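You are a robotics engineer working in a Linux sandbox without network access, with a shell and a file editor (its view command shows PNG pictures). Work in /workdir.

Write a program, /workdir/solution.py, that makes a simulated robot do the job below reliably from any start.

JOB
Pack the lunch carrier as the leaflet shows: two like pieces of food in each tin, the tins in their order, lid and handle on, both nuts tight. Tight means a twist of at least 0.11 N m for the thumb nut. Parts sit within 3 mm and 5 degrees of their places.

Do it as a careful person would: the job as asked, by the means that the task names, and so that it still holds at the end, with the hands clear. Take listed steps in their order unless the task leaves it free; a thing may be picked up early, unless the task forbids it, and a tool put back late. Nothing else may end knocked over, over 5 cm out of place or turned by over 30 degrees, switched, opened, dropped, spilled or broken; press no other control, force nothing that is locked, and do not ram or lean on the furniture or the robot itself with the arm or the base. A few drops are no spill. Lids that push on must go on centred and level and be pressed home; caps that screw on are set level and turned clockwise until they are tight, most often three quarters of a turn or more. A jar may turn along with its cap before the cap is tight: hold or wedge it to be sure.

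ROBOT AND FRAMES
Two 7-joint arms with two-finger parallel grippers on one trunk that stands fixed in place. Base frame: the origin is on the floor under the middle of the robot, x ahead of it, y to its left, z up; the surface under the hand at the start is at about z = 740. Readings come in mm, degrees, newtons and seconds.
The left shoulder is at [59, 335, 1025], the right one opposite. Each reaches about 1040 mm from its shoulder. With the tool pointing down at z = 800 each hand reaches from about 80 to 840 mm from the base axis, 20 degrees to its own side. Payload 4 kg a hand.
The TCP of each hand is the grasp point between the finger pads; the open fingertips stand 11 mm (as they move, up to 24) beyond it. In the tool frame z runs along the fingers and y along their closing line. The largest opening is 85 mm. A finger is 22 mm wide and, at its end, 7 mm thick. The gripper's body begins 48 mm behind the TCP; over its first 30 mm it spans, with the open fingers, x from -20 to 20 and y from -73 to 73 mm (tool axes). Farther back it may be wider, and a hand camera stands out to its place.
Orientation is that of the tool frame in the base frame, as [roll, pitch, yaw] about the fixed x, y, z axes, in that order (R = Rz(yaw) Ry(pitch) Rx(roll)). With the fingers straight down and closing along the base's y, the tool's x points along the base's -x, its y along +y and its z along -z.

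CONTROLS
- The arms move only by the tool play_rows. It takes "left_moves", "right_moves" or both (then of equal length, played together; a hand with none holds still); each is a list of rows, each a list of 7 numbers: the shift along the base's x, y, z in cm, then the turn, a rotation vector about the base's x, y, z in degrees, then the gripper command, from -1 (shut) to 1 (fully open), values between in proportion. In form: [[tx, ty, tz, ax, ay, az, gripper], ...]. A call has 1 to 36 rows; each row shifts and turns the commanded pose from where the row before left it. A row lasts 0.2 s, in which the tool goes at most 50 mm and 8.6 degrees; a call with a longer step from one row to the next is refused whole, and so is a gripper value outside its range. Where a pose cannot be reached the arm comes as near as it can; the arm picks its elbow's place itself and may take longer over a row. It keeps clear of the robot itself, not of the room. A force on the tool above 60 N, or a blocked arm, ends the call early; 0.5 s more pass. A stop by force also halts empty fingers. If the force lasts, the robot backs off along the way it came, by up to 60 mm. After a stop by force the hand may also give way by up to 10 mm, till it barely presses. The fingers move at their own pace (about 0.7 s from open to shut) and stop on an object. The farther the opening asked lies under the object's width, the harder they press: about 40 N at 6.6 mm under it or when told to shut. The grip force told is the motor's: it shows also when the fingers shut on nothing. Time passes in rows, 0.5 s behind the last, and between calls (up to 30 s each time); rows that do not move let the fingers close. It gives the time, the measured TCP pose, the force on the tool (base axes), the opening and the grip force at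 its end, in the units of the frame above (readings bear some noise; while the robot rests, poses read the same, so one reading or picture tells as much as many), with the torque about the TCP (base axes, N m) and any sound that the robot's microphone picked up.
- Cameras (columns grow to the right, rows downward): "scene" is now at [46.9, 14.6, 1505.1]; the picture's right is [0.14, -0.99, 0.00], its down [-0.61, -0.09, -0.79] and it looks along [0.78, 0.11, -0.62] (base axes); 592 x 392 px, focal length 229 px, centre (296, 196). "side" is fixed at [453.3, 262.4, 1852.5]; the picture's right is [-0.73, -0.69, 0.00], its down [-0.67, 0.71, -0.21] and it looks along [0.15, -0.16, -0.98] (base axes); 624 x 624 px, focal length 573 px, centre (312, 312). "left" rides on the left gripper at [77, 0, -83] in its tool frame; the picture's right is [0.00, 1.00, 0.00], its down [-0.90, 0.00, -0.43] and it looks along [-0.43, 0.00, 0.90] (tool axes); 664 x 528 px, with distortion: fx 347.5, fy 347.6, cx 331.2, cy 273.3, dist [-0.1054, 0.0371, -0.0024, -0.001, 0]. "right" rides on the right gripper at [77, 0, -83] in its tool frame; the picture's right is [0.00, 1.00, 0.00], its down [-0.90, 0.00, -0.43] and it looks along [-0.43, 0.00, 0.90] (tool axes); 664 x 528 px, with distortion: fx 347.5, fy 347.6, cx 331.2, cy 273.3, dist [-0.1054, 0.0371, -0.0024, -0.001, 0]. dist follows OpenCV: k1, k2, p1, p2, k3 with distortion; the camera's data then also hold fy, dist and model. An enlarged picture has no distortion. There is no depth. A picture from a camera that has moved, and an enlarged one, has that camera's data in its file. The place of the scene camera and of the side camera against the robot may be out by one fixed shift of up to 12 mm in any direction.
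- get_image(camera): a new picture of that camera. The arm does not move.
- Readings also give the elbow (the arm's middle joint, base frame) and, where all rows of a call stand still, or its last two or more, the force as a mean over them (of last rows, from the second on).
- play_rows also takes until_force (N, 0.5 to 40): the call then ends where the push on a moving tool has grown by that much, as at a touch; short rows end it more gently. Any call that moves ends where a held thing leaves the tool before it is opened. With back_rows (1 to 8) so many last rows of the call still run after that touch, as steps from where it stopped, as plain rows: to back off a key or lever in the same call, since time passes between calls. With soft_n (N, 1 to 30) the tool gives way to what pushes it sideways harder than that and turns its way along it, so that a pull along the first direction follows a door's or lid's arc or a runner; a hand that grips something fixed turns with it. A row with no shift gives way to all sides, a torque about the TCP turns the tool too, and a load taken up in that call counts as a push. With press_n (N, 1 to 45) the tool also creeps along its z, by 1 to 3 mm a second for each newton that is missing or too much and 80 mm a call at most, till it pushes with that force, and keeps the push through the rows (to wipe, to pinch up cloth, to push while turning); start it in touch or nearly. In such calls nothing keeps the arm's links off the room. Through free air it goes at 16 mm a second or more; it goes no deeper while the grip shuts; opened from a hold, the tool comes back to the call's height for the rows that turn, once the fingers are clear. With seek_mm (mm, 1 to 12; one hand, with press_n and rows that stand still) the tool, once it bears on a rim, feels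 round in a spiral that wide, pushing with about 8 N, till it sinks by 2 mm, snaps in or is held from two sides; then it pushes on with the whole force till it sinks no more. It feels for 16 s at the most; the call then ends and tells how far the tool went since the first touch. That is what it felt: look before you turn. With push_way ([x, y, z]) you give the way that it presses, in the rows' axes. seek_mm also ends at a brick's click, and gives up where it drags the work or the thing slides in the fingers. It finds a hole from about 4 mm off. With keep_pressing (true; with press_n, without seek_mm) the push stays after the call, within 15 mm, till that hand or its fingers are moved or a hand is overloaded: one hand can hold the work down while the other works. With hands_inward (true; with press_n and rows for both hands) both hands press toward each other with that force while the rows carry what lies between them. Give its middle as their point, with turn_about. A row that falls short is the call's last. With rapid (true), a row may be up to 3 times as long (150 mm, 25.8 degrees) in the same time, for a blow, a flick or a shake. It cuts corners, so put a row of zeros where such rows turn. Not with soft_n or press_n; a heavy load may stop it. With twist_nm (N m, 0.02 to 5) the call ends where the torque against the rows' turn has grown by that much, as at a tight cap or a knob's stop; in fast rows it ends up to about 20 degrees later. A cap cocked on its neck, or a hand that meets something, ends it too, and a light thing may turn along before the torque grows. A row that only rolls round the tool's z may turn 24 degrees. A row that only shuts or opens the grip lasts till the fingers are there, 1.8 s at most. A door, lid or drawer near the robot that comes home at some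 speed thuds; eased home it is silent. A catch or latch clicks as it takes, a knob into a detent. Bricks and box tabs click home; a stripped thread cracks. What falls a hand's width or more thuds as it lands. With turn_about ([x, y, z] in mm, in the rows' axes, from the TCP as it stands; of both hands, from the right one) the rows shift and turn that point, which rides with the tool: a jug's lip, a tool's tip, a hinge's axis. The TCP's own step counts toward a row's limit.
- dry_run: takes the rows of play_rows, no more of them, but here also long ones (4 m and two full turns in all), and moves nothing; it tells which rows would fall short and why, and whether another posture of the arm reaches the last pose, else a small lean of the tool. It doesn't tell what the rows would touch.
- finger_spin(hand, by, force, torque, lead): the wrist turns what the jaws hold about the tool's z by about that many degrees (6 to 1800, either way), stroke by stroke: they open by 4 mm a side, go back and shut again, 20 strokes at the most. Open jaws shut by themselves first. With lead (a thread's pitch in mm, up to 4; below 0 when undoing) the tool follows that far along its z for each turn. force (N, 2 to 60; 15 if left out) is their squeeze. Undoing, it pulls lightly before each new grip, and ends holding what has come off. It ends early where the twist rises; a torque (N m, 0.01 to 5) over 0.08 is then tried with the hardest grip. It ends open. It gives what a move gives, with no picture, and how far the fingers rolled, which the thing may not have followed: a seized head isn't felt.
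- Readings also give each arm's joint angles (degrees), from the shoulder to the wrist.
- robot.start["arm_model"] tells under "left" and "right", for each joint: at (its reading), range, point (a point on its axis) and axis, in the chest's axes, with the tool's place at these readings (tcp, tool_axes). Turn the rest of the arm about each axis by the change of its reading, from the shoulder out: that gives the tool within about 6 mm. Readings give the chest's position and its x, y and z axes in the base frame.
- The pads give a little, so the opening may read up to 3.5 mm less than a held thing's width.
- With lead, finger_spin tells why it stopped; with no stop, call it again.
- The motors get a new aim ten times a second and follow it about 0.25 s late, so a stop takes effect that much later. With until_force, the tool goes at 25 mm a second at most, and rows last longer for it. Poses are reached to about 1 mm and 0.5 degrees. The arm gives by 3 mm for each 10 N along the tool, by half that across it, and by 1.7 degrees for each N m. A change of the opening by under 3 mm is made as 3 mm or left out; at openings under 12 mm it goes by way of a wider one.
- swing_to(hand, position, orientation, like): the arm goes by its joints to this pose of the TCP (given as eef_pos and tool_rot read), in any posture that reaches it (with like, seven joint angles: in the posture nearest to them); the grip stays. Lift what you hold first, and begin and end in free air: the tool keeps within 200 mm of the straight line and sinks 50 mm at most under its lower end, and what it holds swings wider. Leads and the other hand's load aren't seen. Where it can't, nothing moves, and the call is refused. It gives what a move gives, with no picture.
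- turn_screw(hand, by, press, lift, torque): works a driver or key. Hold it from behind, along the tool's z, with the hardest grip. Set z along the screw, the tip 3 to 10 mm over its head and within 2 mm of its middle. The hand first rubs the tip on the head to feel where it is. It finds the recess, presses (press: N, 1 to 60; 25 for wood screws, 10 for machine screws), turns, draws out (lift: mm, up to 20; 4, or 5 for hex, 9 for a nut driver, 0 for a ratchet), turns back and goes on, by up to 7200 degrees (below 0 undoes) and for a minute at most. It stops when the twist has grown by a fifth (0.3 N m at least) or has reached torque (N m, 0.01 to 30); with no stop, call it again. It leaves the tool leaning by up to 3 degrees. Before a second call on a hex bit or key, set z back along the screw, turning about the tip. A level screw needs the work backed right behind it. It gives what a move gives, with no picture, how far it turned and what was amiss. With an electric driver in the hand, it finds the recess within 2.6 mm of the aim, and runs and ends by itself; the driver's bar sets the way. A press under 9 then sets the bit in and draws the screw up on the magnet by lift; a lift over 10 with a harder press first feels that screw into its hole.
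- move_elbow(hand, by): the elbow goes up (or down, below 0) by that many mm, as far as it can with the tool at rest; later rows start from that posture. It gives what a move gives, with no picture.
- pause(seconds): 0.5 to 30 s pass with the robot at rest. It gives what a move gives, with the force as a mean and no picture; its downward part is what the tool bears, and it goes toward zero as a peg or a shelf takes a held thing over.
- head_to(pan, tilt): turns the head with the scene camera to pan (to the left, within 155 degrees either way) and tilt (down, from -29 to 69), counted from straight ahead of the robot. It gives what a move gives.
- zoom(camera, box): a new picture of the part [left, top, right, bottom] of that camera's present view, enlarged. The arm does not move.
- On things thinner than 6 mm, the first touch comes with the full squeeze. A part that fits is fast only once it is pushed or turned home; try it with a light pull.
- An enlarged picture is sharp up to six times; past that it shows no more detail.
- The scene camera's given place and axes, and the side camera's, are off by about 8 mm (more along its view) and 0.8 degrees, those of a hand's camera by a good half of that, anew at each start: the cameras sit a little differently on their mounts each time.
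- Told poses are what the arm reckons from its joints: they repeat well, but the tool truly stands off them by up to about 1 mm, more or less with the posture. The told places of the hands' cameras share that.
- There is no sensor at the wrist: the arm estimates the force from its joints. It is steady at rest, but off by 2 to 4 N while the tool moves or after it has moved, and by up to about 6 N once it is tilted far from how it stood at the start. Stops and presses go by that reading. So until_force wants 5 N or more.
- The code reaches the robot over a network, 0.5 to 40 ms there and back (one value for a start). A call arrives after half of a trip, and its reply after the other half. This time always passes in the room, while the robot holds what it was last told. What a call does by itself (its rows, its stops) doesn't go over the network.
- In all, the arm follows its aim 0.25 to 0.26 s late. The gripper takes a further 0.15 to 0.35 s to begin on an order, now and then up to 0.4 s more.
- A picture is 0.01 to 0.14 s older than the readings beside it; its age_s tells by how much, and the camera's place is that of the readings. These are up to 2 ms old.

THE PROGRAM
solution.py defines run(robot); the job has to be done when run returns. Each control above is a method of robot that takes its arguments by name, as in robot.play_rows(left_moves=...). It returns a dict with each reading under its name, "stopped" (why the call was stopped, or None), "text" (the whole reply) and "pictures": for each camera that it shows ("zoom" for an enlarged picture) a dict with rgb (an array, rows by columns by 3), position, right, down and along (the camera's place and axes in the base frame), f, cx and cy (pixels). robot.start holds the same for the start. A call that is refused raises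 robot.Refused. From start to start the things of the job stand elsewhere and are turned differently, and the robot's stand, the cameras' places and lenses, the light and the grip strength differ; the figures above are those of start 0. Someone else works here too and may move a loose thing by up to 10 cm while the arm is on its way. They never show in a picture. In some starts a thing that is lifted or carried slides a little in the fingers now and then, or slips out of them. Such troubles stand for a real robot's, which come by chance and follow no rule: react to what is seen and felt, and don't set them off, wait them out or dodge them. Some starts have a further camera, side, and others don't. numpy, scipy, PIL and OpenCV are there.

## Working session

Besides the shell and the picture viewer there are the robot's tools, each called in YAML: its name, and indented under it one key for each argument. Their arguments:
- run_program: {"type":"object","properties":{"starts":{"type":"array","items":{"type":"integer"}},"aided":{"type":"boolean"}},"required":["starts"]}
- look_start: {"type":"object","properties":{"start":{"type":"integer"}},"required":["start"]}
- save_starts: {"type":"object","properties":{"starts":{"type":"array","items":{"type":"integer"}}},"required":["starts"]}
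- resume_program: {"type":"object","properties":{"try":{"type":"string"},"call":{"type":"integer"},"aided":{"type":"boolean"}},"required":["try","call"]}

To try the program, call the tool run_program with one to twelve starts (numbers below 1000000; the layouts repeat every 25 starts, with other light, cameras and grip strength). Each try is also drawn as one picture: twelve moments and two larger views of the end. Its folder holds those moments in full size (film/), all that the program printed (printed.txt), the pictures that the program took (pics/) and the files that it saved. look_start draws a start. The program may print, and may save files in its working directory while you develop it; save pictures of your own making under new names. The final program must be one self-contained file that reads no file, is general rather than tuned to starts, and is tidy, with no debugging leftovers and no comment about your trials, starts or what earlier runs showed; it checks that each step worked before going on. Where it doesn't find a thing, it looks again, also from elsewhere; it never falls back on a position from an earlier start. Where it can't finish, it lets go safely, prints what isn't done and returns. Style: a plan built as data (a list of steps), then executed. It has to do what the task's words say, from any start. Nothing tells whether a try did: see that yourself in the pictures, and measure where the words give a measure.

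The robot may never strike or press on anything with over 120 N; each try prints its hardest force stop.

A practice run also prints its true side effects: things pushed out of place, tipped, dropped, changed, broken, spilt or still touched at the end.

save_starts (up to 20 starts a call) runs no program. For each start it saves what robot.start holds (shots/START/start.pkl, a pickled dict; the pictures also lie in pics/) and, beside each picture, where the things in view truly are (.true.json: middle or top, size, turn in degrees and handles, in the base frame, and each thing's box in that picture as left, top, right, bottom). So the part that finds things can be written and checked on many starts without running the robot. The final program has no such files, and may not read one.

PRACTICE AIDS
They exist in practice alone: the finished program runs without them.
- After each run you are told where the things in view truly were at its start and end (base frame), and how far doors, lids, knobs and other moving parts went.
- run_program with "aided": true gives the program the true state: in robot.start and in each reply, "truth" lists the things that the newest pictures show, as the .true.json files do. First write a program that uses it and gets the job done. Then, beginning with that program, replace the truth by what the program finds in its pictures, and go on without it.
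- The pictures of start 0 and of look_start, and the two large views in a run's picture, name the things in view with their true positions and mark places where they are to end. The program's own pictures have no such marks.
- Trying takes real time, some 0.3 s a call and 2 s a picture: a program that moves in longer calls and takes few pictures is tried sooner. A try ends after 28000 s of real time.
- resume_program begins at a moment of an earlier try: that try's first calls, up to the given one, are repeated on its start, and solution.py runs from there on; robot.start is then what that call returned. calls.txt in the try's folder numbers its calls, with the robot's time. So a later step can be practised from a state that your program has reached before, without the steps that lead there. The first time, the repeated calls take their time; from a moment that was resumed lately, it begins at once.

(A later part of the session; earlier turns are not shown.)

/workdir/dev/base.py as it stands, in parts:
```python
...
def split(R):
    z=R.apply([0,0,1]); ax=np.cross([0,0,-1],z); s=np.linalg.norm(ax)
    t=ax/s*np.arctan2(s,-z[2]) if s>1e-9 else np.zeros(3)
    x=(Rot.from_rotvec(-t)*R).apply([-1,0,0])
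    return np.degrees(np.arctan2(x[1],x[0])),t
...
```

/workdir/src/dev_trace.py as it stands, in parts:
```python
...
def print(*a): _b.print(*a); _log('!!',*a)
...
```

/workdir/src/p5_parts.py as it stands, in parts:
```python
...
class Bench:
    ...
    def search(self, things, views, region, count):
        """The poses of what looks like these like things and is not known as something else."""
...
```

```bash
cd /workdir; for s in 1 2 4 5; do echo "--- $s"; grep -h '^XX\|Traceback\|Error' runs/031_start$s/log.txt | sed -E 's/\), \([^]]*\]/)]/; s/\.0//g; s/XX //' | cut -c1-130; done
```

```text
--- 1
nut #25 t39.6
 rummage nut #47 [(0.96, 557, 171, 748, 0)] true ([557, 171, 748], 0)
 rummage nut #55 [(0.97, 557, 171, 748, 0)] true ([557, 171, 748], 0)
 DONE ([557, 171, 748], 0) [556.8 170.9 740. ]
handle #55 t101.5
 rummage handle #79 [(0.58, 794, -39, 753, 94)] true ([794, -38, 761], 92)
 rummage handle #87 [(0.66, 792, -39, 753, 94)] true ([794, -38, 761], 92)
 trouble #87 no hand can turn the handle up
 rummage handle #97 [(0.35, 974, 252, 753, 94)] true ([794, -38, 761], 92)
 rummage handle #106 [] true ([794, -38, 761], 92)
 trouble #106 the handle is not to be seen from near by
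 rummage handle #116 [] true ([794, -38, 761], 92)
 rummage handle #141 [] true ([794, -38, 761], 92)
 trouble #141 the handle is not to be seen
 FAILED
kibbeh #141 t269.2
 rummage kibbeh #165 [(0.89, 767, -122, 753, 0)] true ([768, -123, 753], 0)
 rummage kibbeh #173 [(0.86, 768, -122, 753, 0)] true ([768, -123, 753], 0)
 DONE ([768, -123, 753], 0) [ 767.5 -122.3  740. ]
biscuit #173 t348.5
 rummage biscuit #198 [(0.88, 870, -154, 762, 75)] true ([871, -154, 763], 75)
 rummage biscuit #206 [(0.83, 870, -154, 762, 75)] true ([871, -154, 763], 75)
 turn #206 l 55 tw33 -> -12 tw-18 [553. 248. 767.] left 8
 rummage biscuit #226 [(0.73, 552, 250, 751, 0)] true ([552, 250, 751], 0)
 rummage biscuit #234 [(0.76, 552, 250, 751, 0)] true ([552, 250, 751], 0)
 DONE ([552, 250, 751], 0) [551.8 249.7 740. ]
nut #234 t460.8
 rummage nut #264 [(0.97, 604, 57, 748, 0)] true ([604, 57, 748], 0)
 rummage nut #272 [(0.97, 604, 57, 748, 0)] true ([604, 57, 748], 0)
 DONE ([604, 57, 748], 0) [604.   56.8 740. ]
--- 2
nut #25 t38.8
 rummage nut #47 [(0.92, 551, 153, 748, 180)] true None
 rummage nut #55 [(0.95, 551, 153, 748, 180)] true None
 turn #55 l -35 tw-111 -> 62 tw-93 [648. 383. 762.] left 83
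 rummage nut #75 [(0.64, 659, 364, 752, 90)] true ([660, 364, 752], 90)
 rummage nut #83 [(0.67, 659, 364, 752, 90)] true ([660, 364, 752], 90)
 turn #83 l -12 tw-56 -> 62 tw-93 [648. 383. 762.] left 16
 rummage nut #103 [(0.95, 653, 373, 748, 0)] true ([654, 373, 748], 0)
 rummage nut #111 [(0.95, 653, 373, 748, 0)] true ([654, 373, 748], 0)
 DONE ([654, 373, 748], 0) [652.8 373.2 740. ]
handle #111 t201.4
 rummage handle #135 [(0.47, 489, -321, 753, 94)] true ([715, -429, 753], 94)
 rummage handle #143 [] true ([715, -429, 753], 94)
 trouble #143 the handle is not to be seen from near by
 rummage handle #153 [(0.68, 713, -428, 753, 94)] true ([715, -429, 753], 94)
 rummage handle #161 [(0.82, 714, -428, 753, 94)] true ([715, -429, 753], 94)
 turn #161 r -25 tw73 -> 62 tw8 [ 693. -217.  798.] left 7
 rummage handle #181 [] true ([694, -216, 771], 0)
 rummage handle #206 [] true ([694, -216, 771], 0)
 trouble #206 the handle is not to be seen
 rummage handle #217 [] true ([694, -216, 771], 0)
 rummage handle #242 [] true ([694, -216, 771], 0)
 trouble #242 the handle is not to be seen
 FAILED
kibbeh #242 t483.7
 rummage handle #245 [(0.41, 589, -264, 757, 94)] true ([694, -216, 771], 0)
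 rummage kibbeh #267 [(0.56, 785, -215, 760, 105)] true ([787, -215, 758], 106)
 rummage kibbeh #275 [(0.62, 786, -215, 760, 105)] true ([787, -215, 758], 106)
 turn #275 r 55 tw8 -> -25 tw69 [ 700. -209.  771.] left 25
 trouble #278 the fingers met something by the kibbeh
 rummage kibbeh #288 [(0.66, 786, -215, 760, 105)] true ([787, -215, 758], 106)
 rummage kibbeh #296 [(0.65, 786, -215, 760, 105)] true ([787, -215, 758], 106)
 turn #296 r 55 tw8 -> -35 tw-84 [ 700. -224.  767.] left 15
 trouble #299 the fingers met something by the kibbeh
 rummage kibbeh #309 [(0.65, 786, -215, 760, 105)] true ([787, -215, 758], 106)
 rummage kibbeh #317 [(0.61, 786, -215, 760, 105)] true ([787, -215, 758], 106)
 turn #317 r 55 tw8 -> -35 tw-84 [ 700. -224.  767.] left 15
 trouble #320 the fingers met something by the kibbeh
 FAILED
biscuit #320 t665.4
 rummage kibbeh #323 [(0.58, 786, -215, 760, 105)] true ([787, -215, 758], 106)
 rummage biscuit #345 [(0.61, 716, -218, 760, 30)] true ([705, -227, 763], 72)
 rummage biscuit #353 [(0.56, 712, -224, 751, 0)] true ([705, -227, 763], 72)
 DONE ([705, -227, 763], 72) [ 711.8 -224.3  740. ]
nut #353 t722.2
 rummage nut #376 [(0.93, 581, 45, 748, 180)] true ([582, 45, 748], 180)
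 rummage nut #384 [(0.95, 581, 45, 748, 180)] true ([582, 45, 748], 180)
 turn #384 l 62 tw51 -> -35 tw-51 [535. 120. 767.] left 83
 rummage nut #404 [(0.62, 534, 140, 752, 90)] true ([535, 140, 752], 90)
 rummage nut #412 [(0.66, 535, 140, 752, 90)] true ([535, 140, 752], 90)
 turn #412 l -25 tw97 -> 55 tw-15 [523. 137. 764.] left 10
 rummage nut #433 [(0.93, 527, 171, 748, 180)] true ([528, 171, 748], 180)
 rummage nut #441 [(0.95, 527, 171, 748, 180)] true ([528, 171, 748], 180)
 turn #441 r 62 tw-29 -> -35 tw66 [530.  48. 767.] left 83
 rummage nut #461 [(0.59, 541, 35, 752, 90)] true ([542, 34, 752], 90)
 rummage nut #469 [(0.63, 541, 35, 752, 90)] true ([542, 34, 752], 90)
 turn #469 r -25 tw-83 -> 62 tw-63 [520.  40. 762.] left 3
 rummage nut #489 [(0.96, 536, 40, 748, 0)] true ([537, 40, 748], 0)
 rummage nut #497 [(0.96, 537, 40, 748, 0)] true ([537, 40, 748], 0)
 DONE ([537, 40, 748], 0) [536.7  39.8 740. ]
--- 4
nut #25 t40.8
 rummage nut #47 [(0.49, 594, 265, 752, 90)] true ([593, 265, 752], 90)
 rummage nut #55 [(0.7, 595, 266, 752, 90)] true ([593, 265, 752], 90)
 turn #55 l -25 tw84 -> 62 tw34 [520. 205. 762.] left 3
 rummage nut #77 [(0.58, 596, 268, 752, 90)] true ([595, 269, 752], 90)
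 rummage nut #85 [(0.71, 597, 269, 752, 90)] true ([595, 269, 752], 90)
 turn #85 l -12 tw92 -> 62 tw34 [520. 205. 762.] left 16
 rummage nut #107 [(0.57, 599, 272, 752, 90)] true ([598, 272, 752], 90)
 rummage nut #115 [(0.71, 599, 272, 752, 90)] true ([598, 272, 752], 90)
 turn #115 l -25 tw84 -> 55 tw31 [521. 205. 764.] left 10
 rummage nut #135 [(0.85, 535, 200, 748, 0)] true ([534, 200, 748], 0)
 rummage nut #143 [(0.94, 535, 200, 748, 0)] true ([534, 200, 748], 0)
 DONE ([534, 200, 748], 0) [535.2 200.5 740. ]
handle #143 t302.1
 rummage handle #167 [] true ([867, -274, 753], 94)
 rummage handle #192 [] true ([867, -274, 753], 94)
 trouble #192 the handle is not to be seen
 rummage handle #203 [] true ([867, -274, 753], 94)
 rummage handle #228 [] true ([867, -274, 753], 94)
 trouble #228 the handle is not to be seen
 rummage handle #239 [] true ([867, -274, 753], 94)
 rummage handle #264 [] true ([867, -274, 753], 94)
 trouble #264 the handle is not to be seen
 FAILED
kibbeh #264 t547.6
 rummage kibbeh #288 [(0.65, 656, 160, 761, 30)] true ([650, 163, 755], 146)
 rummage kibbeh #296 [(0.6, 657, 162, 761, 30)] true ([650, 163, 755], 146)
 turn #296 l 0 tw7 -> 30 tw-20 [604. 179. 766.] left 0
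 rummage kibbeh #316 [(0.76, 606, 178, 753, 180)] true ([606, 179, 754], 168)
 rummage kibbeh #324 [(0.73, 606, 179, 753, 180)] true ([606, 179, 754], 168)
 turn #324 l 62 tw30 -> -35 tw59 [614. 182. 774.] left 83
 rummage kibbeh #344 [(0.6, 607, 170, 760, 105)] true ([605, 170, 758], 106)
 rummage kibbeh #352 [(0.62, 606, 171, 760, 105)] true ([605, 170, 758], 106)
 turn #352 l -35 tw-94 -> 62 tw-28 [599. 182. 761.] left 8
 rummage kibbeh #372 [(0.77, 612, 171, 753, 0)] true ([611, 171, 753], 0)
 rummage kibbeh #380 [(0.81, 612, 172, 753, 0)] true ([611, 171, 753], 0)
 DONE ([611, 171, 753], 0) [612.2 172.  740. ]
biscuit #380 t805.9
 rummage biscuit #405 [(0.72, 739, -115, 751, 0)] true ([739, -114, 751], 0)
 rummage biscuit #413 [(0.72, 739, -114, 751, 0)] true ([739, -114, 751], 0)
 DONE ([739, -114, 751], 0) [ 738.6 -114.   740. ]
nut #413 t862
 rummage nut #436 [(0.61, 840, 271, 752, 90)] true ([838, 271, 752], 90)
 rummage nut #444 [(0.69, 840, 272, 752, 90)] true ([838, 271, 752], 90)
 trouble #444 no hand can turn the nut up
 rummage nut #454 [(0.68, 840, 271, 752, 90)] true ([838, 271, 752], 90)
 rummage nut #462 [(0.7, 840, 272, 752, 90)] true ([838, 271, 752], 90)
 trouble #462 no hand can turn the nut up
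 rummage nut #472 [(0.66, 840, 271, 752, 90)] true ([838, 271, 752], 90)
 rummage nut #480 [(0.69, 840, 272, 752, 90)] true ([838, 271, 752], 90)
 trouble #480 no hand can turn the nut up
 FAILED
--- 5
nut #25 t39.3
 rummage nut #47 [(0.92, 597, 480, 748, 180)] true ([597, 479, 748], 180)
 rummage nut #55 [(0.94, 597, 480, 748, 180)] true ([597, 479, 748], 180)
 turn #55 l 62 tw-92 -> -35 tw-58 [565. 195. 767.] left 83
 rummage nut #75 [(0.67, 566, 215, 752, 90)] true ([566, 214, 752], 90)
 rummage nut #83 [(0.7, 566, 215, 752, 90)] true ([566, 214, 752], 90)
 turn #83 l -12 tw95 -> 62 tw30 [550. 205. 762.] left 16
 rummage nut #103 [(0.96, 562, 206, 748, 0)] true ([563, 205, 748], 0)
 rummage nut #111 [(0.96, 562, 206, 748, 0)] true ([563, 205, 748], 0)
 DONE ([563, 205, 748], 0) [562.4 206.3 740. ]
handle #111 t211.6
 rummage handle #135 [] true ([619, -256, 760], 81)
 rummage handle #160 [] true ([619, -256, 760], 81)
 trouble #160 the handle is not to be seen
 rummage handle #171 [(0.49, 583, -201, 757, 94)] true ([619, -256, 760], 81)
 rummage handle #179 [(0.43, 585, -201, 757, 94)] true ([619, -256, 760], 81)
 turn #179 r -25 tw9 -> 62 tw32 [546.  94. 798.] left 7
 trouble #183 the fingers met something by the handle
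 trouble #185 the right arm fell short
 FAILED
kibbeh #185 t382
 rummage kibbeh #210 [(0.73, 600, 97, 753, 180)] true ([599, 96, 754], 168)
 rummage kibbeh #218 [(0.74, 601, 98, 753, 180)] true ([599, 96, 754], 168)
 turn #218 r 62 tw-93 -> -35 tw92 [543. 104. 774.] left 83
 rummage kibbeh #239 [(0.73, 586, 83, 753, 180)] true ([585, 82, 754], 168)
 rummage kibbeh #247 [(0.73, 585, 83, 753, 180)] true ([585, 82, 754], 168)
 turn #247 l -35 tw97 -> 62 tw41 [567. 130. 769.] left 83
 rummage kibbeh #267 [(0.71, 610, 137, 753, 180)] true ([612, 136, 754], 168)
 rummage kibbeh #275 [(0.7, 610, 137, 753, 180)] true ([612, 136, 754], 168)
 turn #275 l -35 tw-55 -> 62 tw41 [567. 130. 769.] left 83
 rummage kibbeh #295 [(0.72, 612, 142, 753, 180)] true ([611, 140, 754], 168)
 rummage kibbeh #303 [(0.73, 612, 142, 753, 180)] true ([611, 140, 754], 168)
 turn #303 l -35 tw-69 -> 62 tw41 [567. 130. 769.] left 83
 rummage kibbeh #323 [(0.69, 616, 122, 753, 180)] true ([614, 121, 754], 168)
 rummage kibbeh #331 [(0.73, 615, 122, 753, 180)] true ([614, 121, 754], 168)
 turn #331 l -35 tw-81 -> 62 tw41 [567. 130. 769.] left 83
 trouble #343 the kibbeh does not stand up
 rummage kibbeh #351 [(0.7, 599, 130, 753, 180)] true ([602, 127, 755], 145)
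 rummage kibbeh #359 [(0.66, 599, 130, 753, 180)] true ([602, 127, 755], 145)
 turn #359 l -35 tw-67 -> 62 tw41 [567. 130. 769.] left 83
 rummage kibbeh #379 [(0.7, 605, 151, 753, 180)] true ([605, 150, 753], 180)
 rummage kibbeh #387 [(0.72, 605, 151, 753, 180)] true ([605, 150, 753], 180)
 turn #387 l -35 tw-69 -> 62 tw41 [567. 130. 769.] left 83
 rummage kibbeh #407 [(0.7, 610, 129, 753, 180)] true ([609, 128, 754], 168)
 rummage kibbeh #415 [(0.72, 610, 129, 753, 180)] true ([609, 128, 754], 168)
 turn #415 r 62 tw-40 -> -35 tw92 [543. 104. 774.] left 83
 rummage kibbeh #435 [(0.71, 580, 87, 753, 180)] true ([579, 86, 754], 168)
 rummage kibbeh #443 [(0.73, 580, 87, 753, 180)] true ([579, 86, 754], 168)
 turn #443 l -35 tw96 -> 62 tw41 [567. 130. 769.] left 83
 rummage kibbeh #463 [(0.68, 611, 139, 753, 180)] true ([612, 138, 754], 168)
 rummage kibbeh #471 [(0.68, 611, 139, 753, 180)] true ([612, 138, 754], 168)
 turn #471 r 62 tw-17 -> -35 tw92 [543. 104. 774.] left 83
 trouble #483 the kibbeh does not stand up
 rummage kibbeh #491 [(0.67, 554, 100, 760, 105)] true ([554, 99, 758], 106)
 rummage kibbeh #499 [(0.67, 554, 100, 760, 105)] true ([554, 99, 758], 106)
 turn #499 l -25 tw1 -> 55 tw38 [568. 130. 766.] left 25
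 rummage kibbeh #520 [(0.86, 579, 130, 753, 0)] true ([579, 129, 753], 0)
 rummage kibbeh #528 [(0.82, 579, 130, 753, 0)] true ([579, 129, 753], 0)
 DONE ([579, 129, 753], 0) [579.3 130.  740. ]
biscuit #528 t1114.9
trouble in setup biscuit there is no free place for the biscuit
nut #530 t1120.9
trouble in setup nut there is no free place for the nut
```

```bash
cd /workdir; cat > dev/xx.py <<'E'
import sys,re,glob
for f in sorted(glob.glob(f'/workdir/runs/{sys.argv[1]}_start*/log.txt')):
    s=f.split('start')[1].split('/')[0]
    if sys.argv[2:] and s not in sys.argv[2:]: continue
    print('\n---',s,end='')
    for l in open(f):
        if not l.startswith('XX'):
            if 'Error' in l: print(l)
            continue
        w=l[2:].strip()
        if w.startswith('rummage'):
            m=re.search(r'#(\d+) (\[.*\]) true (.*)',w); a=eval(m[2]); t=eval(m[3])
            ok=a and t and abs(a[0][4]-t[1])<16 and abs(a[0][1]-t[0][0])+abs(a[0][2]-t[0][1])<8
            print(f' {a[0][4]}:{a[0][0]}' if ok else f' [#{m[1]} {a[:1]} T{t and ([int(x) for x in t[0]],t[1])}]'.replace(', ',','),end='')
        elif w.startswith('turn'):
            x=w.split(); print(f' <{x[1]} {x[2]}{x[3]}>{x[6]}>',end='')
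        elif w.startswith('DONE'): print(' DONE',w.split(')')[0].split()[-1],end='')
        elif w.startswith(('trouble','FAILED')): print(' !'+w.replace('trouble ','').replace('the ',''),end='')
        else: print('\n'+w.split('#')[0],end='')
print()
E
python3 dev/xx.py 031 6 8 9 10
```

```text
--- 10
nut  [#47 [(0.95,455,110,748,180)] TNone] [#55 [(0.96,455,110,748,180)] TNone] <#55 l62>-35> !#58 left arm fell short [#68 [(0.96,455,110,748,180)] TNone] [#76 [(0.96,455,110,748,180)] TNone] <#76 l-35>62> 180:0.96 180:0.96 <#106 l62>-35> !#109 left arm fell short 180:0.96 180:0.96 <#127 l-35>62> 180:0.96 180:0.96 <#157 l-35>62> 180:0.96 180:0.96 <#188 r62>-35> 90:0.67 90:0.71 <#216 r-25>62> 0:0.96 0:0.95 DONE 0
handle  [#268 [] T([815,-319,753],94)] [#293 [] T([815,-319,753],94)] !#293 handle is not to be seen [#304 [] T([815,-319,753],94)] [#329 [] T([815,-319,753],94)] !#329 handle is not to be seen [#340 [] T([815,-319,753],94)] [#365 [] T([815,-319,753],94)] !#365 handle is not to be seen !FAILED
kibbeh  105:0.66 105:0.69 <#397 r-25>62> 0:0.93 0:0.86 DONE 0
biscuit  180:0.8 180:0.84 <#458 l-35>62> 180:0.87 180:0.83 <#488 l62>-35> 180:0.84 180:0.87 <#516 l-35>62> 180:0.89 180:0.86 <#547 l62>-35> !#550 left arm fell short 180:0.88 180:0.84 <#568 r-35>62> 180:0.87 180:0.82 <#597 r62>-35> 180:0.88 180:0.85 <#625 r-35>62> 180:0.85 180:0.86 <#653 r62>-35> 180:0.87 180:0.85 <#681 r-35>62> !#693 biscuit does not stand up 180:0.85 180:0.82 <#709 r-35>62> [#729 [(0.86,741,-335,751,180)] TNone] [#737 [(0.79,742,-336,751,180)] TNone] <#737 r62>-35> 180:0.86 180:0.86 <#765 r-35>62> 180:0.86 180:0.84 <#793 r62>-35> 180:0.89 180:0.85 <#821 r-35>62> !#833 biscuit does not stand up !FAILED
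nut  90:0.62 90:0.66 <#863 l-12>-35> 0:0.96 0:0.96 DONE 0
--- 6
nut  180:0.94 180:0.96 <#55 l62>-35> !#58 left arm fell short 180:0.96 180:0.96 <#76 l-35>62> 90:0.6 90:0.68 <#104 r30>62> 0:0.91 0:0.91 DONE 0
handle  [#156 [] T([719,-126,761],97)] [#181 [] T([719,-126,761],97)] !#181 handle is not to be seen [#192 [] T([719,-126,761],97)] [#217 [] T([719,-126,761],97)] !#217 handle is not to be seen [#228 [] T([719,-126,761],97)] [#253 [] T([719,-126,761],97)] !#253 handle is not to be seen !FAILED
kibbeh  105:0.68 105:0.69 <#285 r15>62> 0:0.87 0:0.74 DONE 0
biscuit  75:0.84 75:0.74 <#346 l55>-12> 0:0.81 0:0.78 DONE 0
nut  180:0.95 180:0.96 <#405 l-35>62> 90:0.66 90:0.7 <#433 l-25>62> 0:0.95 0:0.96 DONE 0
--- 8
nut  [#47 [(0.94,561,160,748,180)] TNone] [#55 [(0.95,560,160,748,180)] TNone] <#55 l-35>62> 180:0.95 180:0.96 <#85 l-35>62> 180:0.95 180:0.95 <#115 l62>-35> 90:0.55 90:0.63 <#143 l-12>62> 90:0.53 90:0.61 <#173 l-25>55> !#185 nut does not stand up 0:0.93 0:0.96 DONE 0
handle  [#225 [(0.39,601,-238,753,94)] T([670,-253,753],94)] 94:0.77 <#233 r-25>62> [#253 [] T([593,-280,771],0)] [#278 [] T([593,-280,771],0)] !#278 handle is not to be seen [#289 [] T([593,-280,771],0)] [#314 [] T([593,-280,771],0)] !#314 handle is not to be seen [#325 [] T([593,-280,771],0)] [#350 [] T([593,-280,771],0)] !#350 handle is not to be seen !FAILED
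kibbeh  105:0.61 105:0.69 <#382 r-25>62> 105:0.71 105:0.65 <#411 r-35>62> !#414 fingers met something by kibbeh 105:0.73 105:0.68 <#432 r-35>62> !#435 fingers met something by kibbeh 105:0.72 105:0.68 <#453 r-35>62> !#456 fingers met something by kibbeh !FAILED
biscuit  105:0.75 0:0.67 0:0.61 DONE 0
nut  180:0.91 180:0.94 <#520 l-35>62> 90:0.58 90:0.62 <#548 r-12>62> 90:0.56 90:0.65 <#577 l0>62> 0:0.96 0:0.96 DONE 0
--- 9
nut  [#47 [(0.92,535,236,748,180)] TNone] [#55 [(0.95,535,236,748,180)] TNone] <#55 l-35>62> !#69 left arm fell short !#71 left arm fell short 90:0.69 90:0.73 <#89 l-25>62> 90:0.7 90:0.72 <#119 l-35>55> 0:0.96 0:0.96 DONE 0
handle  [#173 [(0.31,566,4,757,94)] T([862,-255,753],94)] [#182 [] T([862,-255,753],94)] !#182 handle is not to be seen from near by [#192 [] T([862,-255,753],94)] [#217 [(0.31,859,-250,753,94)] T([862,-255,753],94)] 94:0.85 !#226 no hand can turn handle up 94:0.68 94:0.73 !#244 no hand can turn handle up !FAILED
kibbeh  0:0.9 0:0.89 DONE 0
biscuit  75:0.8 75:0.76 <#310 l55>-12> 0:0.81 0:0.79 DONE 0
nut  [#361 [(0.92,805,214,748,180)] TNone] [#369 [(0.94,805,214,748,180)] TNone] <#369 l-35>62> 90:0.66 90:0.72 <#397 l-25>62> 0:0.95 0:0.95 DONE 0
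```

```bash
cd /workdir; lg(){ awk -v a=$2 -v b=$3 '/^  #[0-9]+ /{n=substr($1,2)+0; p=(n>=a&&n<=b)} p' runs/031_start$1/log.txt | grep -v '^XX' | sed -E 's/ +/ /g; s/\[ /[/g' | cut -c1-230; echo; }; lg 4 56 68;  lg 8 56 68; lg 10 56 58; lg 2 276 278; lg 8 412 414; lg 9 66 71; lg 10 459 471
```

```text
 #56 l 106.9 n4 [464.2 326.3 999.9] [179.8 -19.9 -7.7] [0.2 1.7 2. ] Tz -0.11 g 42.8 0.1 j7 10.6 
 #57 l 112.3 n24 [594.5 274.9 807.7] [-180. 24.8 92.1] [0. 0.5 2.1] Tz 0.07 g 42.5 0.2 j7 -69.5 
 #58 l 115.0 n11 [594.3 274.2 766.9] [180. 25.2 92.5] [-0.9 -0.1 1.6] Tz 0.17 g 42.5 0.0 j7 -67.0 {'until_force': 7} 
 #59 l 116.5 n2 [594.2 274.3 767.1] [180. 25.2 92.5] [-0.9 -0.1 1.6] Tz 0.17 g 23.2 17.8 j7 -67.0 
 #60 l 117.3 n1 [594.2 274.3 767.1] [180. 25.2 92.5] [-1. -0.1 1.6] Tz 0.18 g 23.2 17.4 j7 -67.0 
 #61 l 118.0 n1 [594.2 274.3 767.1] [180. 25.2 92.5] [-1. -0.1 1.6] Tz 0.18 g 23.2 17.9 j7 -67.0 
 #62 l 118.8 n1 [594.2 274.3 767.1] [180. 25.2 92.5] [-1. -0.1 1.7] Tz 0.18 g 23.2 18.3 j7 -67.0 
 #63 l 129.1 n33 [522.9 203.8 929.6] [-179.8 -61.6 0.1] [-0.5 1.5 1.8] Tz -0.22 g 23.2 17.9 j7 -126.9 
 #64 l 129.8 n5 [524.3 203.2 920.3] [-179.9 -61.6 0.1] [-0.3 1.8 0.6] Tz -0.16 g 23.2 17.9 j7 -125.9 
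 #65 l 135.9 n28 [594.2 275.5 807.4] [-179.7 24.8 92.5] [-1.5 -0.2 0.6] Tz 0.16 g 23.2 17.7 j7 -136.7 
 #66 l 138.5 n10 [594.2 275.2 766.9] [179.7 25.2 92.2] [-1.3 -1.1 1.6] Tz 0.08 g 23.2 18.1 j7 -135.7 {'until_force': 6} 
 #67 l 139.8 n2 [594.2 275.2 767. ] [179.7 25.2 92.2] [-1.3 -1.2 1.9] Tz 0.07 g 42.5 0.0 j7 -135.7 
 #68 l 142.1 n9 [594.3 274.9 1031.1] [179.6 25.2 92.2] [-1.1 -1.1 1.2] Tz -0.01 g 42.5 0.0 j7 -136.4 

 #56 l 105.3 n4 [447.5 251.8 1000.8] [-180. -20. -18.4] [0.5 -1. -1.4] Tz 0.11 g 41.9 0.0 j7 9.9 
 #57 l 110.7 n24 [562.8 169.5 805.5] [-180. 35. 74.9] [0.4 0.7 -0.2] Tz -0.1 g 41.9 0.1 j7 -60.0 
 #58 l 113.2 n10 [562.9 169.3 767.8] [-180. 35. 74.9] [-1.4 -0.4 1.7] Tz 0.21 g 41.9 0.1 j7 -57.7 {'until_force': 7} 
 #59 l 114.7 n2 [562.8 169.5 767.5] [179.7 35.4 74.7] [-0.3 -0.3 0.9] Tz 0.03 g 24.3 18.9 j7 -57.2 
 #60 l 115.4 n1 [562.8 169.5 767.5] [179.7 35.4 74.7] [-0.3 -0.3 1. ] Tz 0.0 g 24.3 18.4 j7 -57.2 
 #61 l 116.1 n1 [562.8 169.5 767.5] [179.7 35.4 74.7] [-0.3 -0.3 0.9] Tz 0.01 g 24.3 19.2 j7 -57.2 
 #62 l 116.8 n1 [562.8 169.5 767.5] [179.7 35.4 74.7] [-0.3 -0.3 0.9] Tz 0.02 g 24.3 19.1 j7 -57.2 
 #63 l 126.5 n32 [522.3 205.1 940.3] [179.7 -61.9 0.3] [-0.8 -1.7 2.1] Tz 0.5 g 24.3 18.8 j7 -128.2 
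 #64 l 127.2 n5 [522.5 204.3 930.2] [179.9 -61.7 0.6] [-0.5 -1.8 1. ] Tz 0.48 g 24.3 18.5 j7 -127.5 
 #65 l 133.1 n27 [563.4 169.4 807.4] [179.8 34.7 74.8] [-0.2 -0.2 1.2] Tz 0.09 g 24.3 18.6 j7 -123.3 
 #66 l 135.8 n11 [562.3 169.4 767.6] [-180. 35.4 74.9] [0.3 -1.4 3.3] Tz 0.02 g 24.3 19.3 j7 -121.2 {'until_force': 6} 
 #67 l 137.1 n2 [562.3 169.6 766.6] [-180. 35.4 74.9] [-0.7 -1.3 2.3] Tz 0.23 g 41.6 0.1 j7 -121.2 
 #68 l 139.4 n9 [562.3 169.7 1030.4] [180. 35.3 74.9] [0.9 -1. 0.2] Tz -0.32 g 41.6 0.0 j7 -127.1 

 #56 l 104.9 n4 [360. 220.9 999.5] [-179.8 -20.2 -29.3] [-0.4 -0.3 0.1] Tz 0.24 g 42.2 0.0 j7 47.0 
 #57 l 108.6 n16 [423.1 142. 1000.7] [179.6 -51.6 -29.7] [0.8 0.2 -0.1] Tz -0.04 g 42.2 0.0 j7 144.4 
 #58 l 109.8 n6 [423.9 141.2 998. ] [179.5 -51.6 -29.6] [0.4 -0.9 -0.4] Tz 0.04 g 42.2 0.1 j7 143.3 

 #276 r 577.5 n4 [656.9 -183.5 1000.3] [-179.9 -20. 8.9] [-0.3 -0.3 -0.4] Tz -0.06 g 56.4 0.1 j7 -7.0 
 #277 r 581.0 n15 [779. -217.3 808.6] [179.8 -55.1 14.6] [-0.6 0.9 1.5] Tz -0.1 g 56.4 0.0 j7 12.0 
 #278 r 583.6 n10 [778.8 -217.3 779.9] [179.7 -54.9 14.7] [0.1 1.6 2.1] Tz -0.13 g 56.4 0.0 j7 12.1 {'until_force': 7} ["stopped in row 10 (right hand): the force on the tool changed by as much as was asked; the commanded pose now

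 #412 r 905.3 n5 [553.1 -169.5 1000.3] [-179.8 -19.9 13.9] [0.5 -0.9 0.1] Tz 0.16 g 56.3 0.1 j7 -7.0 
 #413 r 912.0 n31 [662.1 -192.5 812.2] [179.7 34.8 -134.9] [-0.1 -2.6 0.2] Tz 0.29 g 56.3 0.0 j7 -72.7 
 #414 r 914.6 n10 [662.2 -191.3 782.3] [-179.9 34.9 -135.3] [-1.6 -2.5 0.5] Tz 0.18 g 56.3 0.0 j7 -63.5 {'until_force': 7} ["stopped in row 10 (right hand): the force on the tool changed by as much as was asked; the commanded pose

 #66 l 124.6 n3 [520.4 205.1 761.9] [180. -62. 0.] [-1.3 -1.3 0.7] Tz -0.01 g 23.1 18.1 j7 -39.5 {'until_force': 6} 
 #67 l 125.9 n2 [520.8 204.5 761.8] [180. -62. 0.1] [-2.4 -0.8 -0.2] Tz 0.01 g 42.4 0.0 j7 -39.4 
 #68 l 128.6 n9 [522.2 203.8 813.1] [179.9 -62. 0.1] [-1.5 -1.2 1.2] Tz 0.13 g 42.4 0.1 j7 41.7 
 #69 l 129.3 n6 [523.3 202.5 823.7] [179.9 -61.9 0. ] [-2.2 -1. -0.6] Tz 0.05 g 42.4 0.0 j7 43.5 
 #70 l 130.0 n7 [524.8 202.1 834.6] [179.9 -62. 0.6] [-2.3 -1.2 -0.4] Tz 0.03 g 42.4 0.1 j7 44.8 
 #71 l 130.7 n6 [526.3 201. 853.6] [-179.1 -61.8 -0.2] [-1.7 -1.4 -0.3] Tz 0.14 g 42.4 0.1 j7 47.9 

 #459 l 962.7 n4 [452.7 205.7 1000.6] [-179.9 -20.3 -24.6] [1.5 -0.5 -0.7] Tz -0.01 g 56.8 0.1 j7 5.4 
 #460 l 968.3 n25 [558.3 112.3 805.4] [-179.9 35. 75. ] [-1.2 -0.3 -1.5] Tz 0.16 g 56.8 0.0 j7 -66.2 
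 #461 l 970.8 n10 [557. 112.7 765.2] [-179.9 35. 75. ] [0.1 -1.9 -1.2] Tz -0.12 g 56.8 0.1 j7 -63.7 {'until_force': 7} 
 #462 l 972.1 n2 [557. 112.6 765.4] [-179.9 35. 75.1] [-0.1 -1.9 -0.7] Tz -0.11 g 42.5 6.6 j7 -63.7 
 #463 l 972.8 n1 [557. 112.7 765.4] [-179.9 35. 75.1] [-0.4 -1.8 -0.6] Tz -0.07 g 42.5 7.2 j7 -63.7 
 #464 l 973.5 n1 [557. 112.7 765.4] [-179.9 35. 75.1] [-0.1 -1.7 -0.1] Tz -0.11 g 42.5 7.2 j7 -63.7 
 #465 l 974.2 n1 [557. 112.7 765.4] [-179.9 35. 75.1] [0. -2. -0.4] Tz -0.12 g 42.5 6.7 j7 -63.7 
 #466 l 984.1 n32 [523.8 204.6 934.7] [179.6 -61.9 0.3] [-0.4 -0.1 -1. ] Tz -0.07 g 42.5 6.5 j7 -127.7 
 #467 l 984.8 n5 [524.9 203.5 916.2] [179.7 -61.6 0.4] [0.1 -1.8 0.5] Tz 0.29 g 42.5 7.1 j7 -125.0 
 #468 l 990.7 n27 [558.4 112.3 805.2] [179.9 35. 74.9] [-0.1 0. -0.6] Tz 0.06 g 42.5 6.3 j7 -130.0 
 #469 l 993.2 n10 [557.7 111.9 765.3] [179.9 35. 74.9] [-0.1 0.1 -0.8] Tz -0.07 g 42.5 6.8 j7 -128.5 {'until_force': 6} 
 #470 l 994.7 n2 [557.7 111.9 765.4] [179.9 35. 74.9] [0.2 0.2 -0.6] Tz -0.1 g 56.1 0.1 j7 -128.5 
 #471 l 997.0 n9 [557.1 111.8 1030.5] [179.9 35. 74.8] [-0.2 -0.1 -1.8] Tz -0.02 g 56.1 0.1 j7 -134.0 
```

```bash
cd /workdir && wc -l src/* && cat build.sh && cat src/p0_head* src/p1_poses* src/p2_shapes*
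```

```text
   29 src/dev_rec.py
   10 src/dev_survey.py
   45 src/dev_trace.py
   23 src/p0_head.py
   85 src/p1_poses.py
  197 src/p2_shapes.py
  188 src/p3_vision.py
  211 src/p4_arm.py
  419 src/p5_parts.py
  244 src/p6_plan.py
  596 src/p7_job.py
 2047 total
#!/bin/bash
# build.sh [final | N]: N = number of plan steps to run, with tracing
cd /workdir
python3 - "$1" <<'PY'
import sys,glob
parts=[open(f).read().strip('\n') for f in sorted(glob.glob('src/p[0-9]_*.py'))]
s='\n\n\n'.join(parts)+'\n'
if sys.argv[1]!='final': s+=open('src/dev_rec.py').read()+f'_LAST={sys.argv[1] or 99}\n'+open('src/dev_trace.py').read()
open('solution.py','w').write(s)
PY
python3 -m py_compile solution.py; rm -rf __pycache__
"""Packs the three-tier lunch carrier as its leaflet shows.

The hand cameras are calibrated against the robot's own fingers and every part is found by
fitting a model of its edges to their pictures. The job is a list of steps (`PLAN`); each step
looks before it acts, checks its result and is tried again if that is not right.
Lengths are in mm, angles in degrees and forces in N. A pose is a 4 x 4 matrix.
"""
from contextlib import suppress
from dataclasses import dataclass
from itertools import product
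from typing import Callable

import cv2
import numpy as np
from numpy.linalg import inv, norm
from scipy.spatial import Delaunay, cKDTree
from scipy.spatial.transform import Rotation


class Trouble(Exception):
    """A step did not go as it should."""


# ---------------------------------------------------------------------------------- poses

def pose(position=(0, 0, 0), turn=(0, 0, 0)):
    """The pose, or array of poses, with this position and rotation vector."""
    position, turn = np.broadcast_arrays(np.asarray(position, float), np.asarray(turn, float))
    rotations = Rotation.from_rotvec(np.radians(turn).reshape(-1, 3)).as_matrix()
    result = np.zeros(position.shape[:-1] + (4, 4))
    result[..., :3, :3] = rotations.reshape(position.shape[:-1] + (3, 3))
    result[..., :3, 3] = position
    result[..., 3, 3] = 1
    return result


def spin(angles):
    """Turns about z."""
    return pose(turn=np.multiply.outer(angles, [0, 0, 1]))


def grid(x=0, y=0, z=0, roll=0, pitch=0, yaw=0):
    """One pose for each combination of these shifts and turns."""
    steps = np.stack(np.meshgrid(x, y, z, roll, pitch, yaw), -1).reshape(-1, 6)
    return pose(steps[:, :3], steps[:, 3:])


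def place_of(frame):
    return frame[..., :3, 3]


def turn_of(frame):
    return Rotation.from_matrix(frame[..., :3, :3]).as_rotvec(degrees=True)


def bearing(vector):
    return np.degrees(np.arctan2(vector[..., 1], vector[..., 0]))


def yaw_of(frame):
    return bearing(frame[..., :3, 0])


def slant_of(frame):
    """The angle between a frame's z and straight up."""
    return np.degrees(np.arccos(np.clip(frame[..., 2, 2], -1, 1)))


def tilt_of(frame):
    """The angle between a frame's z and straight up or down, whichever is nearer."""
    return 90 - np.abs(90 - slant_of(frame))


def wrap(angle, period=360):
    return (angle + period / 2) % period - period / 2


def apart(one, other):
    """The distance between two poses in the ground plan."""
    return norm((place_of(one) - place_of(other))[..., :2], axis=-1)


def carried(frame, points):
    """Points given in a frame, or in each of many frames, as seen from outside it."""
    return points @ frame[..., :3, :3].swapaxes(-1, -2) + frame[..., None, :3, 3]


def raised(frame, height):
    return pose((0, 0, height)) @ frame


def turned(frame, turn, about=None):
    """The pose after a turn in base axes about a point, by default its own origin."""
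    about = place_of(frame) if about is None else about
    return pose(about, turn) @ pose(-about) @ frame


def levelled(frame, height=None):
    """The pose set upright, and at this height if one is given."""
    x, y, z = place_of(frame)
    return pose((x, y, z if height is None else height), (0, 0, yaw_of(frame)))


def pointing(position, yaw, tilt=0):
    """A tool pose: fingers down, then tilted about their closing line toward the camera."""
    return pose(position) @ spin(yaw) @ pose(turn=(0, 180 + tilt, 0))


# ---------------------------------------------------------------------------------- shapes
# A shape lists the edges that show from `eye`, in the part's own frame (origin under its
# middle, x through the rods). A row is: point, tangent, outward normal and shade, which is
# 1 where it is brighter outward, -1 where it is darker and 0 where it may be either.

TABLE = 740
ROD_X, ROD_TOP = 75, 146.5
FRAME_TOP = 7
TIN_RADIUS, TIN_HEIGHT, TIN_FLOOR = 60.1, 40, 4
EAR_UNDERSIDE, EAR_TOP = 28, 32
LID_SPIGOT, LID_FACE = 6, 10
HANDLE_FOOT, BAR_HEIGHT = 4, 52
NUT_RADIUS, NUT_HEIGHT, NUT_COLLAR = 12.4, 16, 4
PLATTER_FLOOR, PLATTER_RIM = 4, 12
SIDES = (1, -1)


def arc(centre, radius, count, shade=0, middle=0, sweep=360):
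    angles = np.radians(middle + sweep * ((np.arange(count) + 0.5) / count - 0.5))
    outward = np.c_[np.cos(angles), np.sin(angles), np.zeros(count)]
    return np.c_[centre + radius * outward, np.cross((0, 0, 1), outward), outward,
                 np.full(count, shade)]


def segment(start, end, outward, count, shade=0):
    along = np.subtract(end, start)
    points = start + np.outer((np.arange(count) + 0.5) / count, along)
    return np.c_[points, np.tile([*along / norm(along), *outward, shade], (count, 1))]


def flanks(eye, start, end, radii, count, shade=0):
    """The two sides of a round bar."""
    axis = np.subtract(end, start) / norm(np.subtract(end, start))
    across = np.cross(axis, eye - start)
    across /= norm(across)
    return np.vstack([segment(start + side * radii[0] * across, end + side * radii[1] * across,
                              side * across, count, shade) for side in SIDES])


def contour(eye, profile, count):
    """The outline of a convex turned body with this (radius, height) profile."""
    radii, heights = np.transpose(profile)
    sight = eye - (0, 0, heights.mean())
    across = np.cross(sight, (0.01, 0.02, 1))
    up = np.cross(across, sight)
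    ring = arc((0, 0, 0), 1, count)
    outward = np.outer(ring[:, 0], across / norm(across)) + np.outer(ring[:, 1], up / norm(up))
    flat = norm(outward[:, :2], axis=1, keepdims=True)
    widest = np.argmax(flat * radii + outward[:, 2:] * heights, axis=1)
    points = np.c_[outward[:, :2] / flat * radii[widest, None], heights[widest]]
    return np.c_[points, np.cross(sight / norm(sight), outward), outward, np.zeros(count)]


def near_side(edges, eye):
    return edges[np.sum(edges[:, 6:9] * (eye - edges[:, :3]), axis=1) > 0]


def far_side(edges, eye):
    return edges[np.sum(edges[:, 6:9] * (eye - edges[:, :3]), axis=1) <= 0]


def unhidden(edges, eye, solids):
    """The edges that no upright cylinder (x, y, radius, bottom, top) hides from above."""
    for x, y, radius, bottom, top in solids:
        points, sight = edges[:, :3], eye - edges[:, :3]
        nearest = np.sum(((x, y) - points[:, :2]) * sight[:, :2], axis=1)
        nearest /= np.sum(sight[:, :2] ** 2, axis=1) + 1e-9
        low, high = ((level - points[:, 2]) / sight[:, 2] for level in (bottom, top))
        share = np.clip(nearest, np.maximum(low, 0), high)[:, None]
        miss = norm(points[:, :2] + share * sight[:, :2] - (x, y), axis=1)
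        edges = edges[(miss > radius + 1) | (high <= 0)]
    return edges


def posed(shape, frame):
    """The shape of a part that has this pose."""
    def edges_from(eye):
        edges, turn = shape(place_of(inv(frame) @ pose(eye))), frame[:3, :3].T
        return np.c_[carried(frame, edges[:, :3]), edges[:, 3:6] @ turn, edges[:, 6:9] @ turn,
                     edges[:, 9]]

    return edges_from


def pads_shape(_eye):
    """The grey strips of the open and the shut pads and the open ones' faces, in the tool frame."""
    edges = []
    for side, (face, tip) in product(SIDES, ((42.45, 10.4), (-1.5, 23.5))):
        inner, outer, root, half = face + 2.2, face + 7.3, tip - 36.3, 10.4
        near, far = side * (inner + 0.8), side * (outer - 0.8)
        edges += [
            segment((half, side * inner, root + 1), (half, side * inner, tip - 6),
                    (0, -side, 0), 20, -1),
            segment((half, side * outer, root + 1), (half, side * outer, tip - 14),
                    (0, side, 0), 16, -1),
            segment((half, near, root), (half, far, root), (0, 0, -1), 8, -1),
            segment((half, near, tip - 1.95), (half, far, tip - 1.95), (0, 0, 1), 8)]
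        if face > 0:
            edges += [
                segment((-half, side * face, root + 2), (-half, side * face, tip - 6),
                        (-1, 0, 0), 20, 1),
                segment((-6, side * face, tip), (6, side * face, tip), (0, 0, 1), 10, 1)]
    return np.vstack(edges)


def ears_shape(eye):
    ears = [arc((side * ROD_X, 0, EAR_TOP), *ring) for side in SIDES
            for ring in ((9.55, 18, 0, 90 - 90 * side, 220), (4.1, 12))]
    return unhidden(np.vstack(ears), eye, [(0, 0, TIN_RADIUS, 0, TIN_HEIGHT)])


def tin_shape(eye):
    top, under_rim = (0, 0, TIN_HEIGHT), (0, 0, TIN_HEIGHT - 2)
    return np.vstack([
        far_side(arc(top, TIN_RADIUS, 80, 1), eye),
        near_side(arc(top, 57.1, 80, -1), eye), far_side(arc(under_rim, 57.1, 80, -1), eye),
        *[segment((-48, 1.5 * side, 33), (48, 1.5 * side, 33), (0, side, 0), 16, -1)
          for side in SIDES],
        ears_shape(eye)])


def rod_shape(eye, side, bottom):
    """A rod from this height up."""
    x = side * ROD_X
    count = int(np.clip((ROD_TOP - bottom) / 3, 8, 20))
    return np.vstack([flanks(eye, (x, 0, bottom), (x, 0, ROD_TOP - 1.5), (2.9, 2.9), count),
                      far_side(arc((x, 0, ROD_TOP), 2.1, 10), eye)])


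def frame_shape(eye):
    disc = arc((0, 0, FRAME_TOP - 0.7), 62.5, 90)
    edges = [disc[np.abs(disc[:, 1]) > 12]]
    for side in SIDES:
        edges += [segment((84 * side, -8, 5), (84 * side, 8, 5), (side, 0, 0), 6),
                  rod_shape(eye, side, 25)]
        edges += [segment((65 * side, 10.6 * edge, 5), (82 * side, 10.6 * edge, 5),
                          (0, edge, 0), 6) for edge in SIDES]
    return np.vstack(edges)


def lid_shape(eye):
    rim = unhidden(arc((0, 0, LID_FACE - 0.8), 60, 90), eye, [(0, 0, 11, LID_FACE, 29)])
    return np.vstack([rim, far_side(arc((0, 0, 27.7), 11.1, 24, 1), eye)])


HANDLE_GRIP = [(x, 0, 11, 42 if abs(x) < 30 else HANDLE_FOOT, 62) for x in range(-30, 31, 10)]


def handle_shape(eye):
    feet, upper = [], []
    for side in SIDES:
        ring = (side * ROD_X, 0, HANDLE_FOOT)
        feet += [arc(ring, 12.55, 24, 0, 90 - 90 * side, 210), arc(ring, 4.05, 12)]
        upper += [flanks(eye, (0, 0, BAR_HEIGHT), (24 * side, 0, BAR_HEIGHT), (9.35, 7.95), 6)]
        for edge in SIDES:
            feet.append(segment((40 * side, 14.85 * edge, HANDLE_FOOT),
                                (65 * side, 14.85 * edge, HANDLE_FOOT), (0, edge, 0), 10))
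            x = side * (35.35 + 1.2 * edge)
            upper.append(segment((x, -10, 61.8), (x, 10, 61.8), (side * edge, 0, 0), 7))
            if side * eye[0] > 50:
                upper.append(segment((36.5 * side, 10.7 * edge, 12),
                                     (36.5 * side, 10.7 * edge, 58), (0, edge, 0), 8))
    return np.vstack([unhidden(np.vstack(feet), eye, HANDLE_GRIP), *upper])


def handle_side_shape(eye):
    near = np.sign(eye[1])
    edges = [flanks(eye, (0, 0, BAR_HEIGHT), (24 * side, 0, BAR_HEIGHT), (9.35, 7.95), 8)
             for side in SIDES]
    for side, edge in product(SIDES, SIDES):
        x, z = side * (35.35 + 1.2 * edge), HANDLE_FOOT * (edge > 0)
        edges += [segment((x, 10.7 * near, 6), (x, 10.7 * near, 60), (side * edge, 0, 0), 14)]
        edges += [segment((start * side, y * near, z), (end * side, y * near, z), (0, 0, edge), 6)
                  for start, end, y in ((38, 65, 14.85), (70, 82, 12))]
    return np.vstack(edges)


def nut_shape(_eye):
    top = (0, 0, NUT_HEIGHT)
    return np.vstack([arc(top, NUT_RADIUS, 48), arc(top, 3.25, 16, 1)])


def nut_base_shape(_eye):
    return np.vstack([arc((0, 0, NUT_COLLAR), NUT_RADIUS, 48), arc((0, 0, 0), 3.25, 16, 1)])


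def nut_side_shape(eye):
    top, base = (bearing(eye) + 180 * is_far for is_far in (eye[2] > NUT_HEIGHT, eye[2] < 0))
    return np.vstack([arc((0, 0, NUT_HEIGHT), NUT_RADIUS, 16, 0, top, 120),
                      arc((0, 0, 0), 7.5, 9, 0, base, 110),
                      flanks(eye, (0, 0, 5), (0, 0, 15), (NUT_RADIUS, NUT_RADIUS), 8)])


def food_shape(profile):
    return lambda eye: contour(eye, profile, 60)
```

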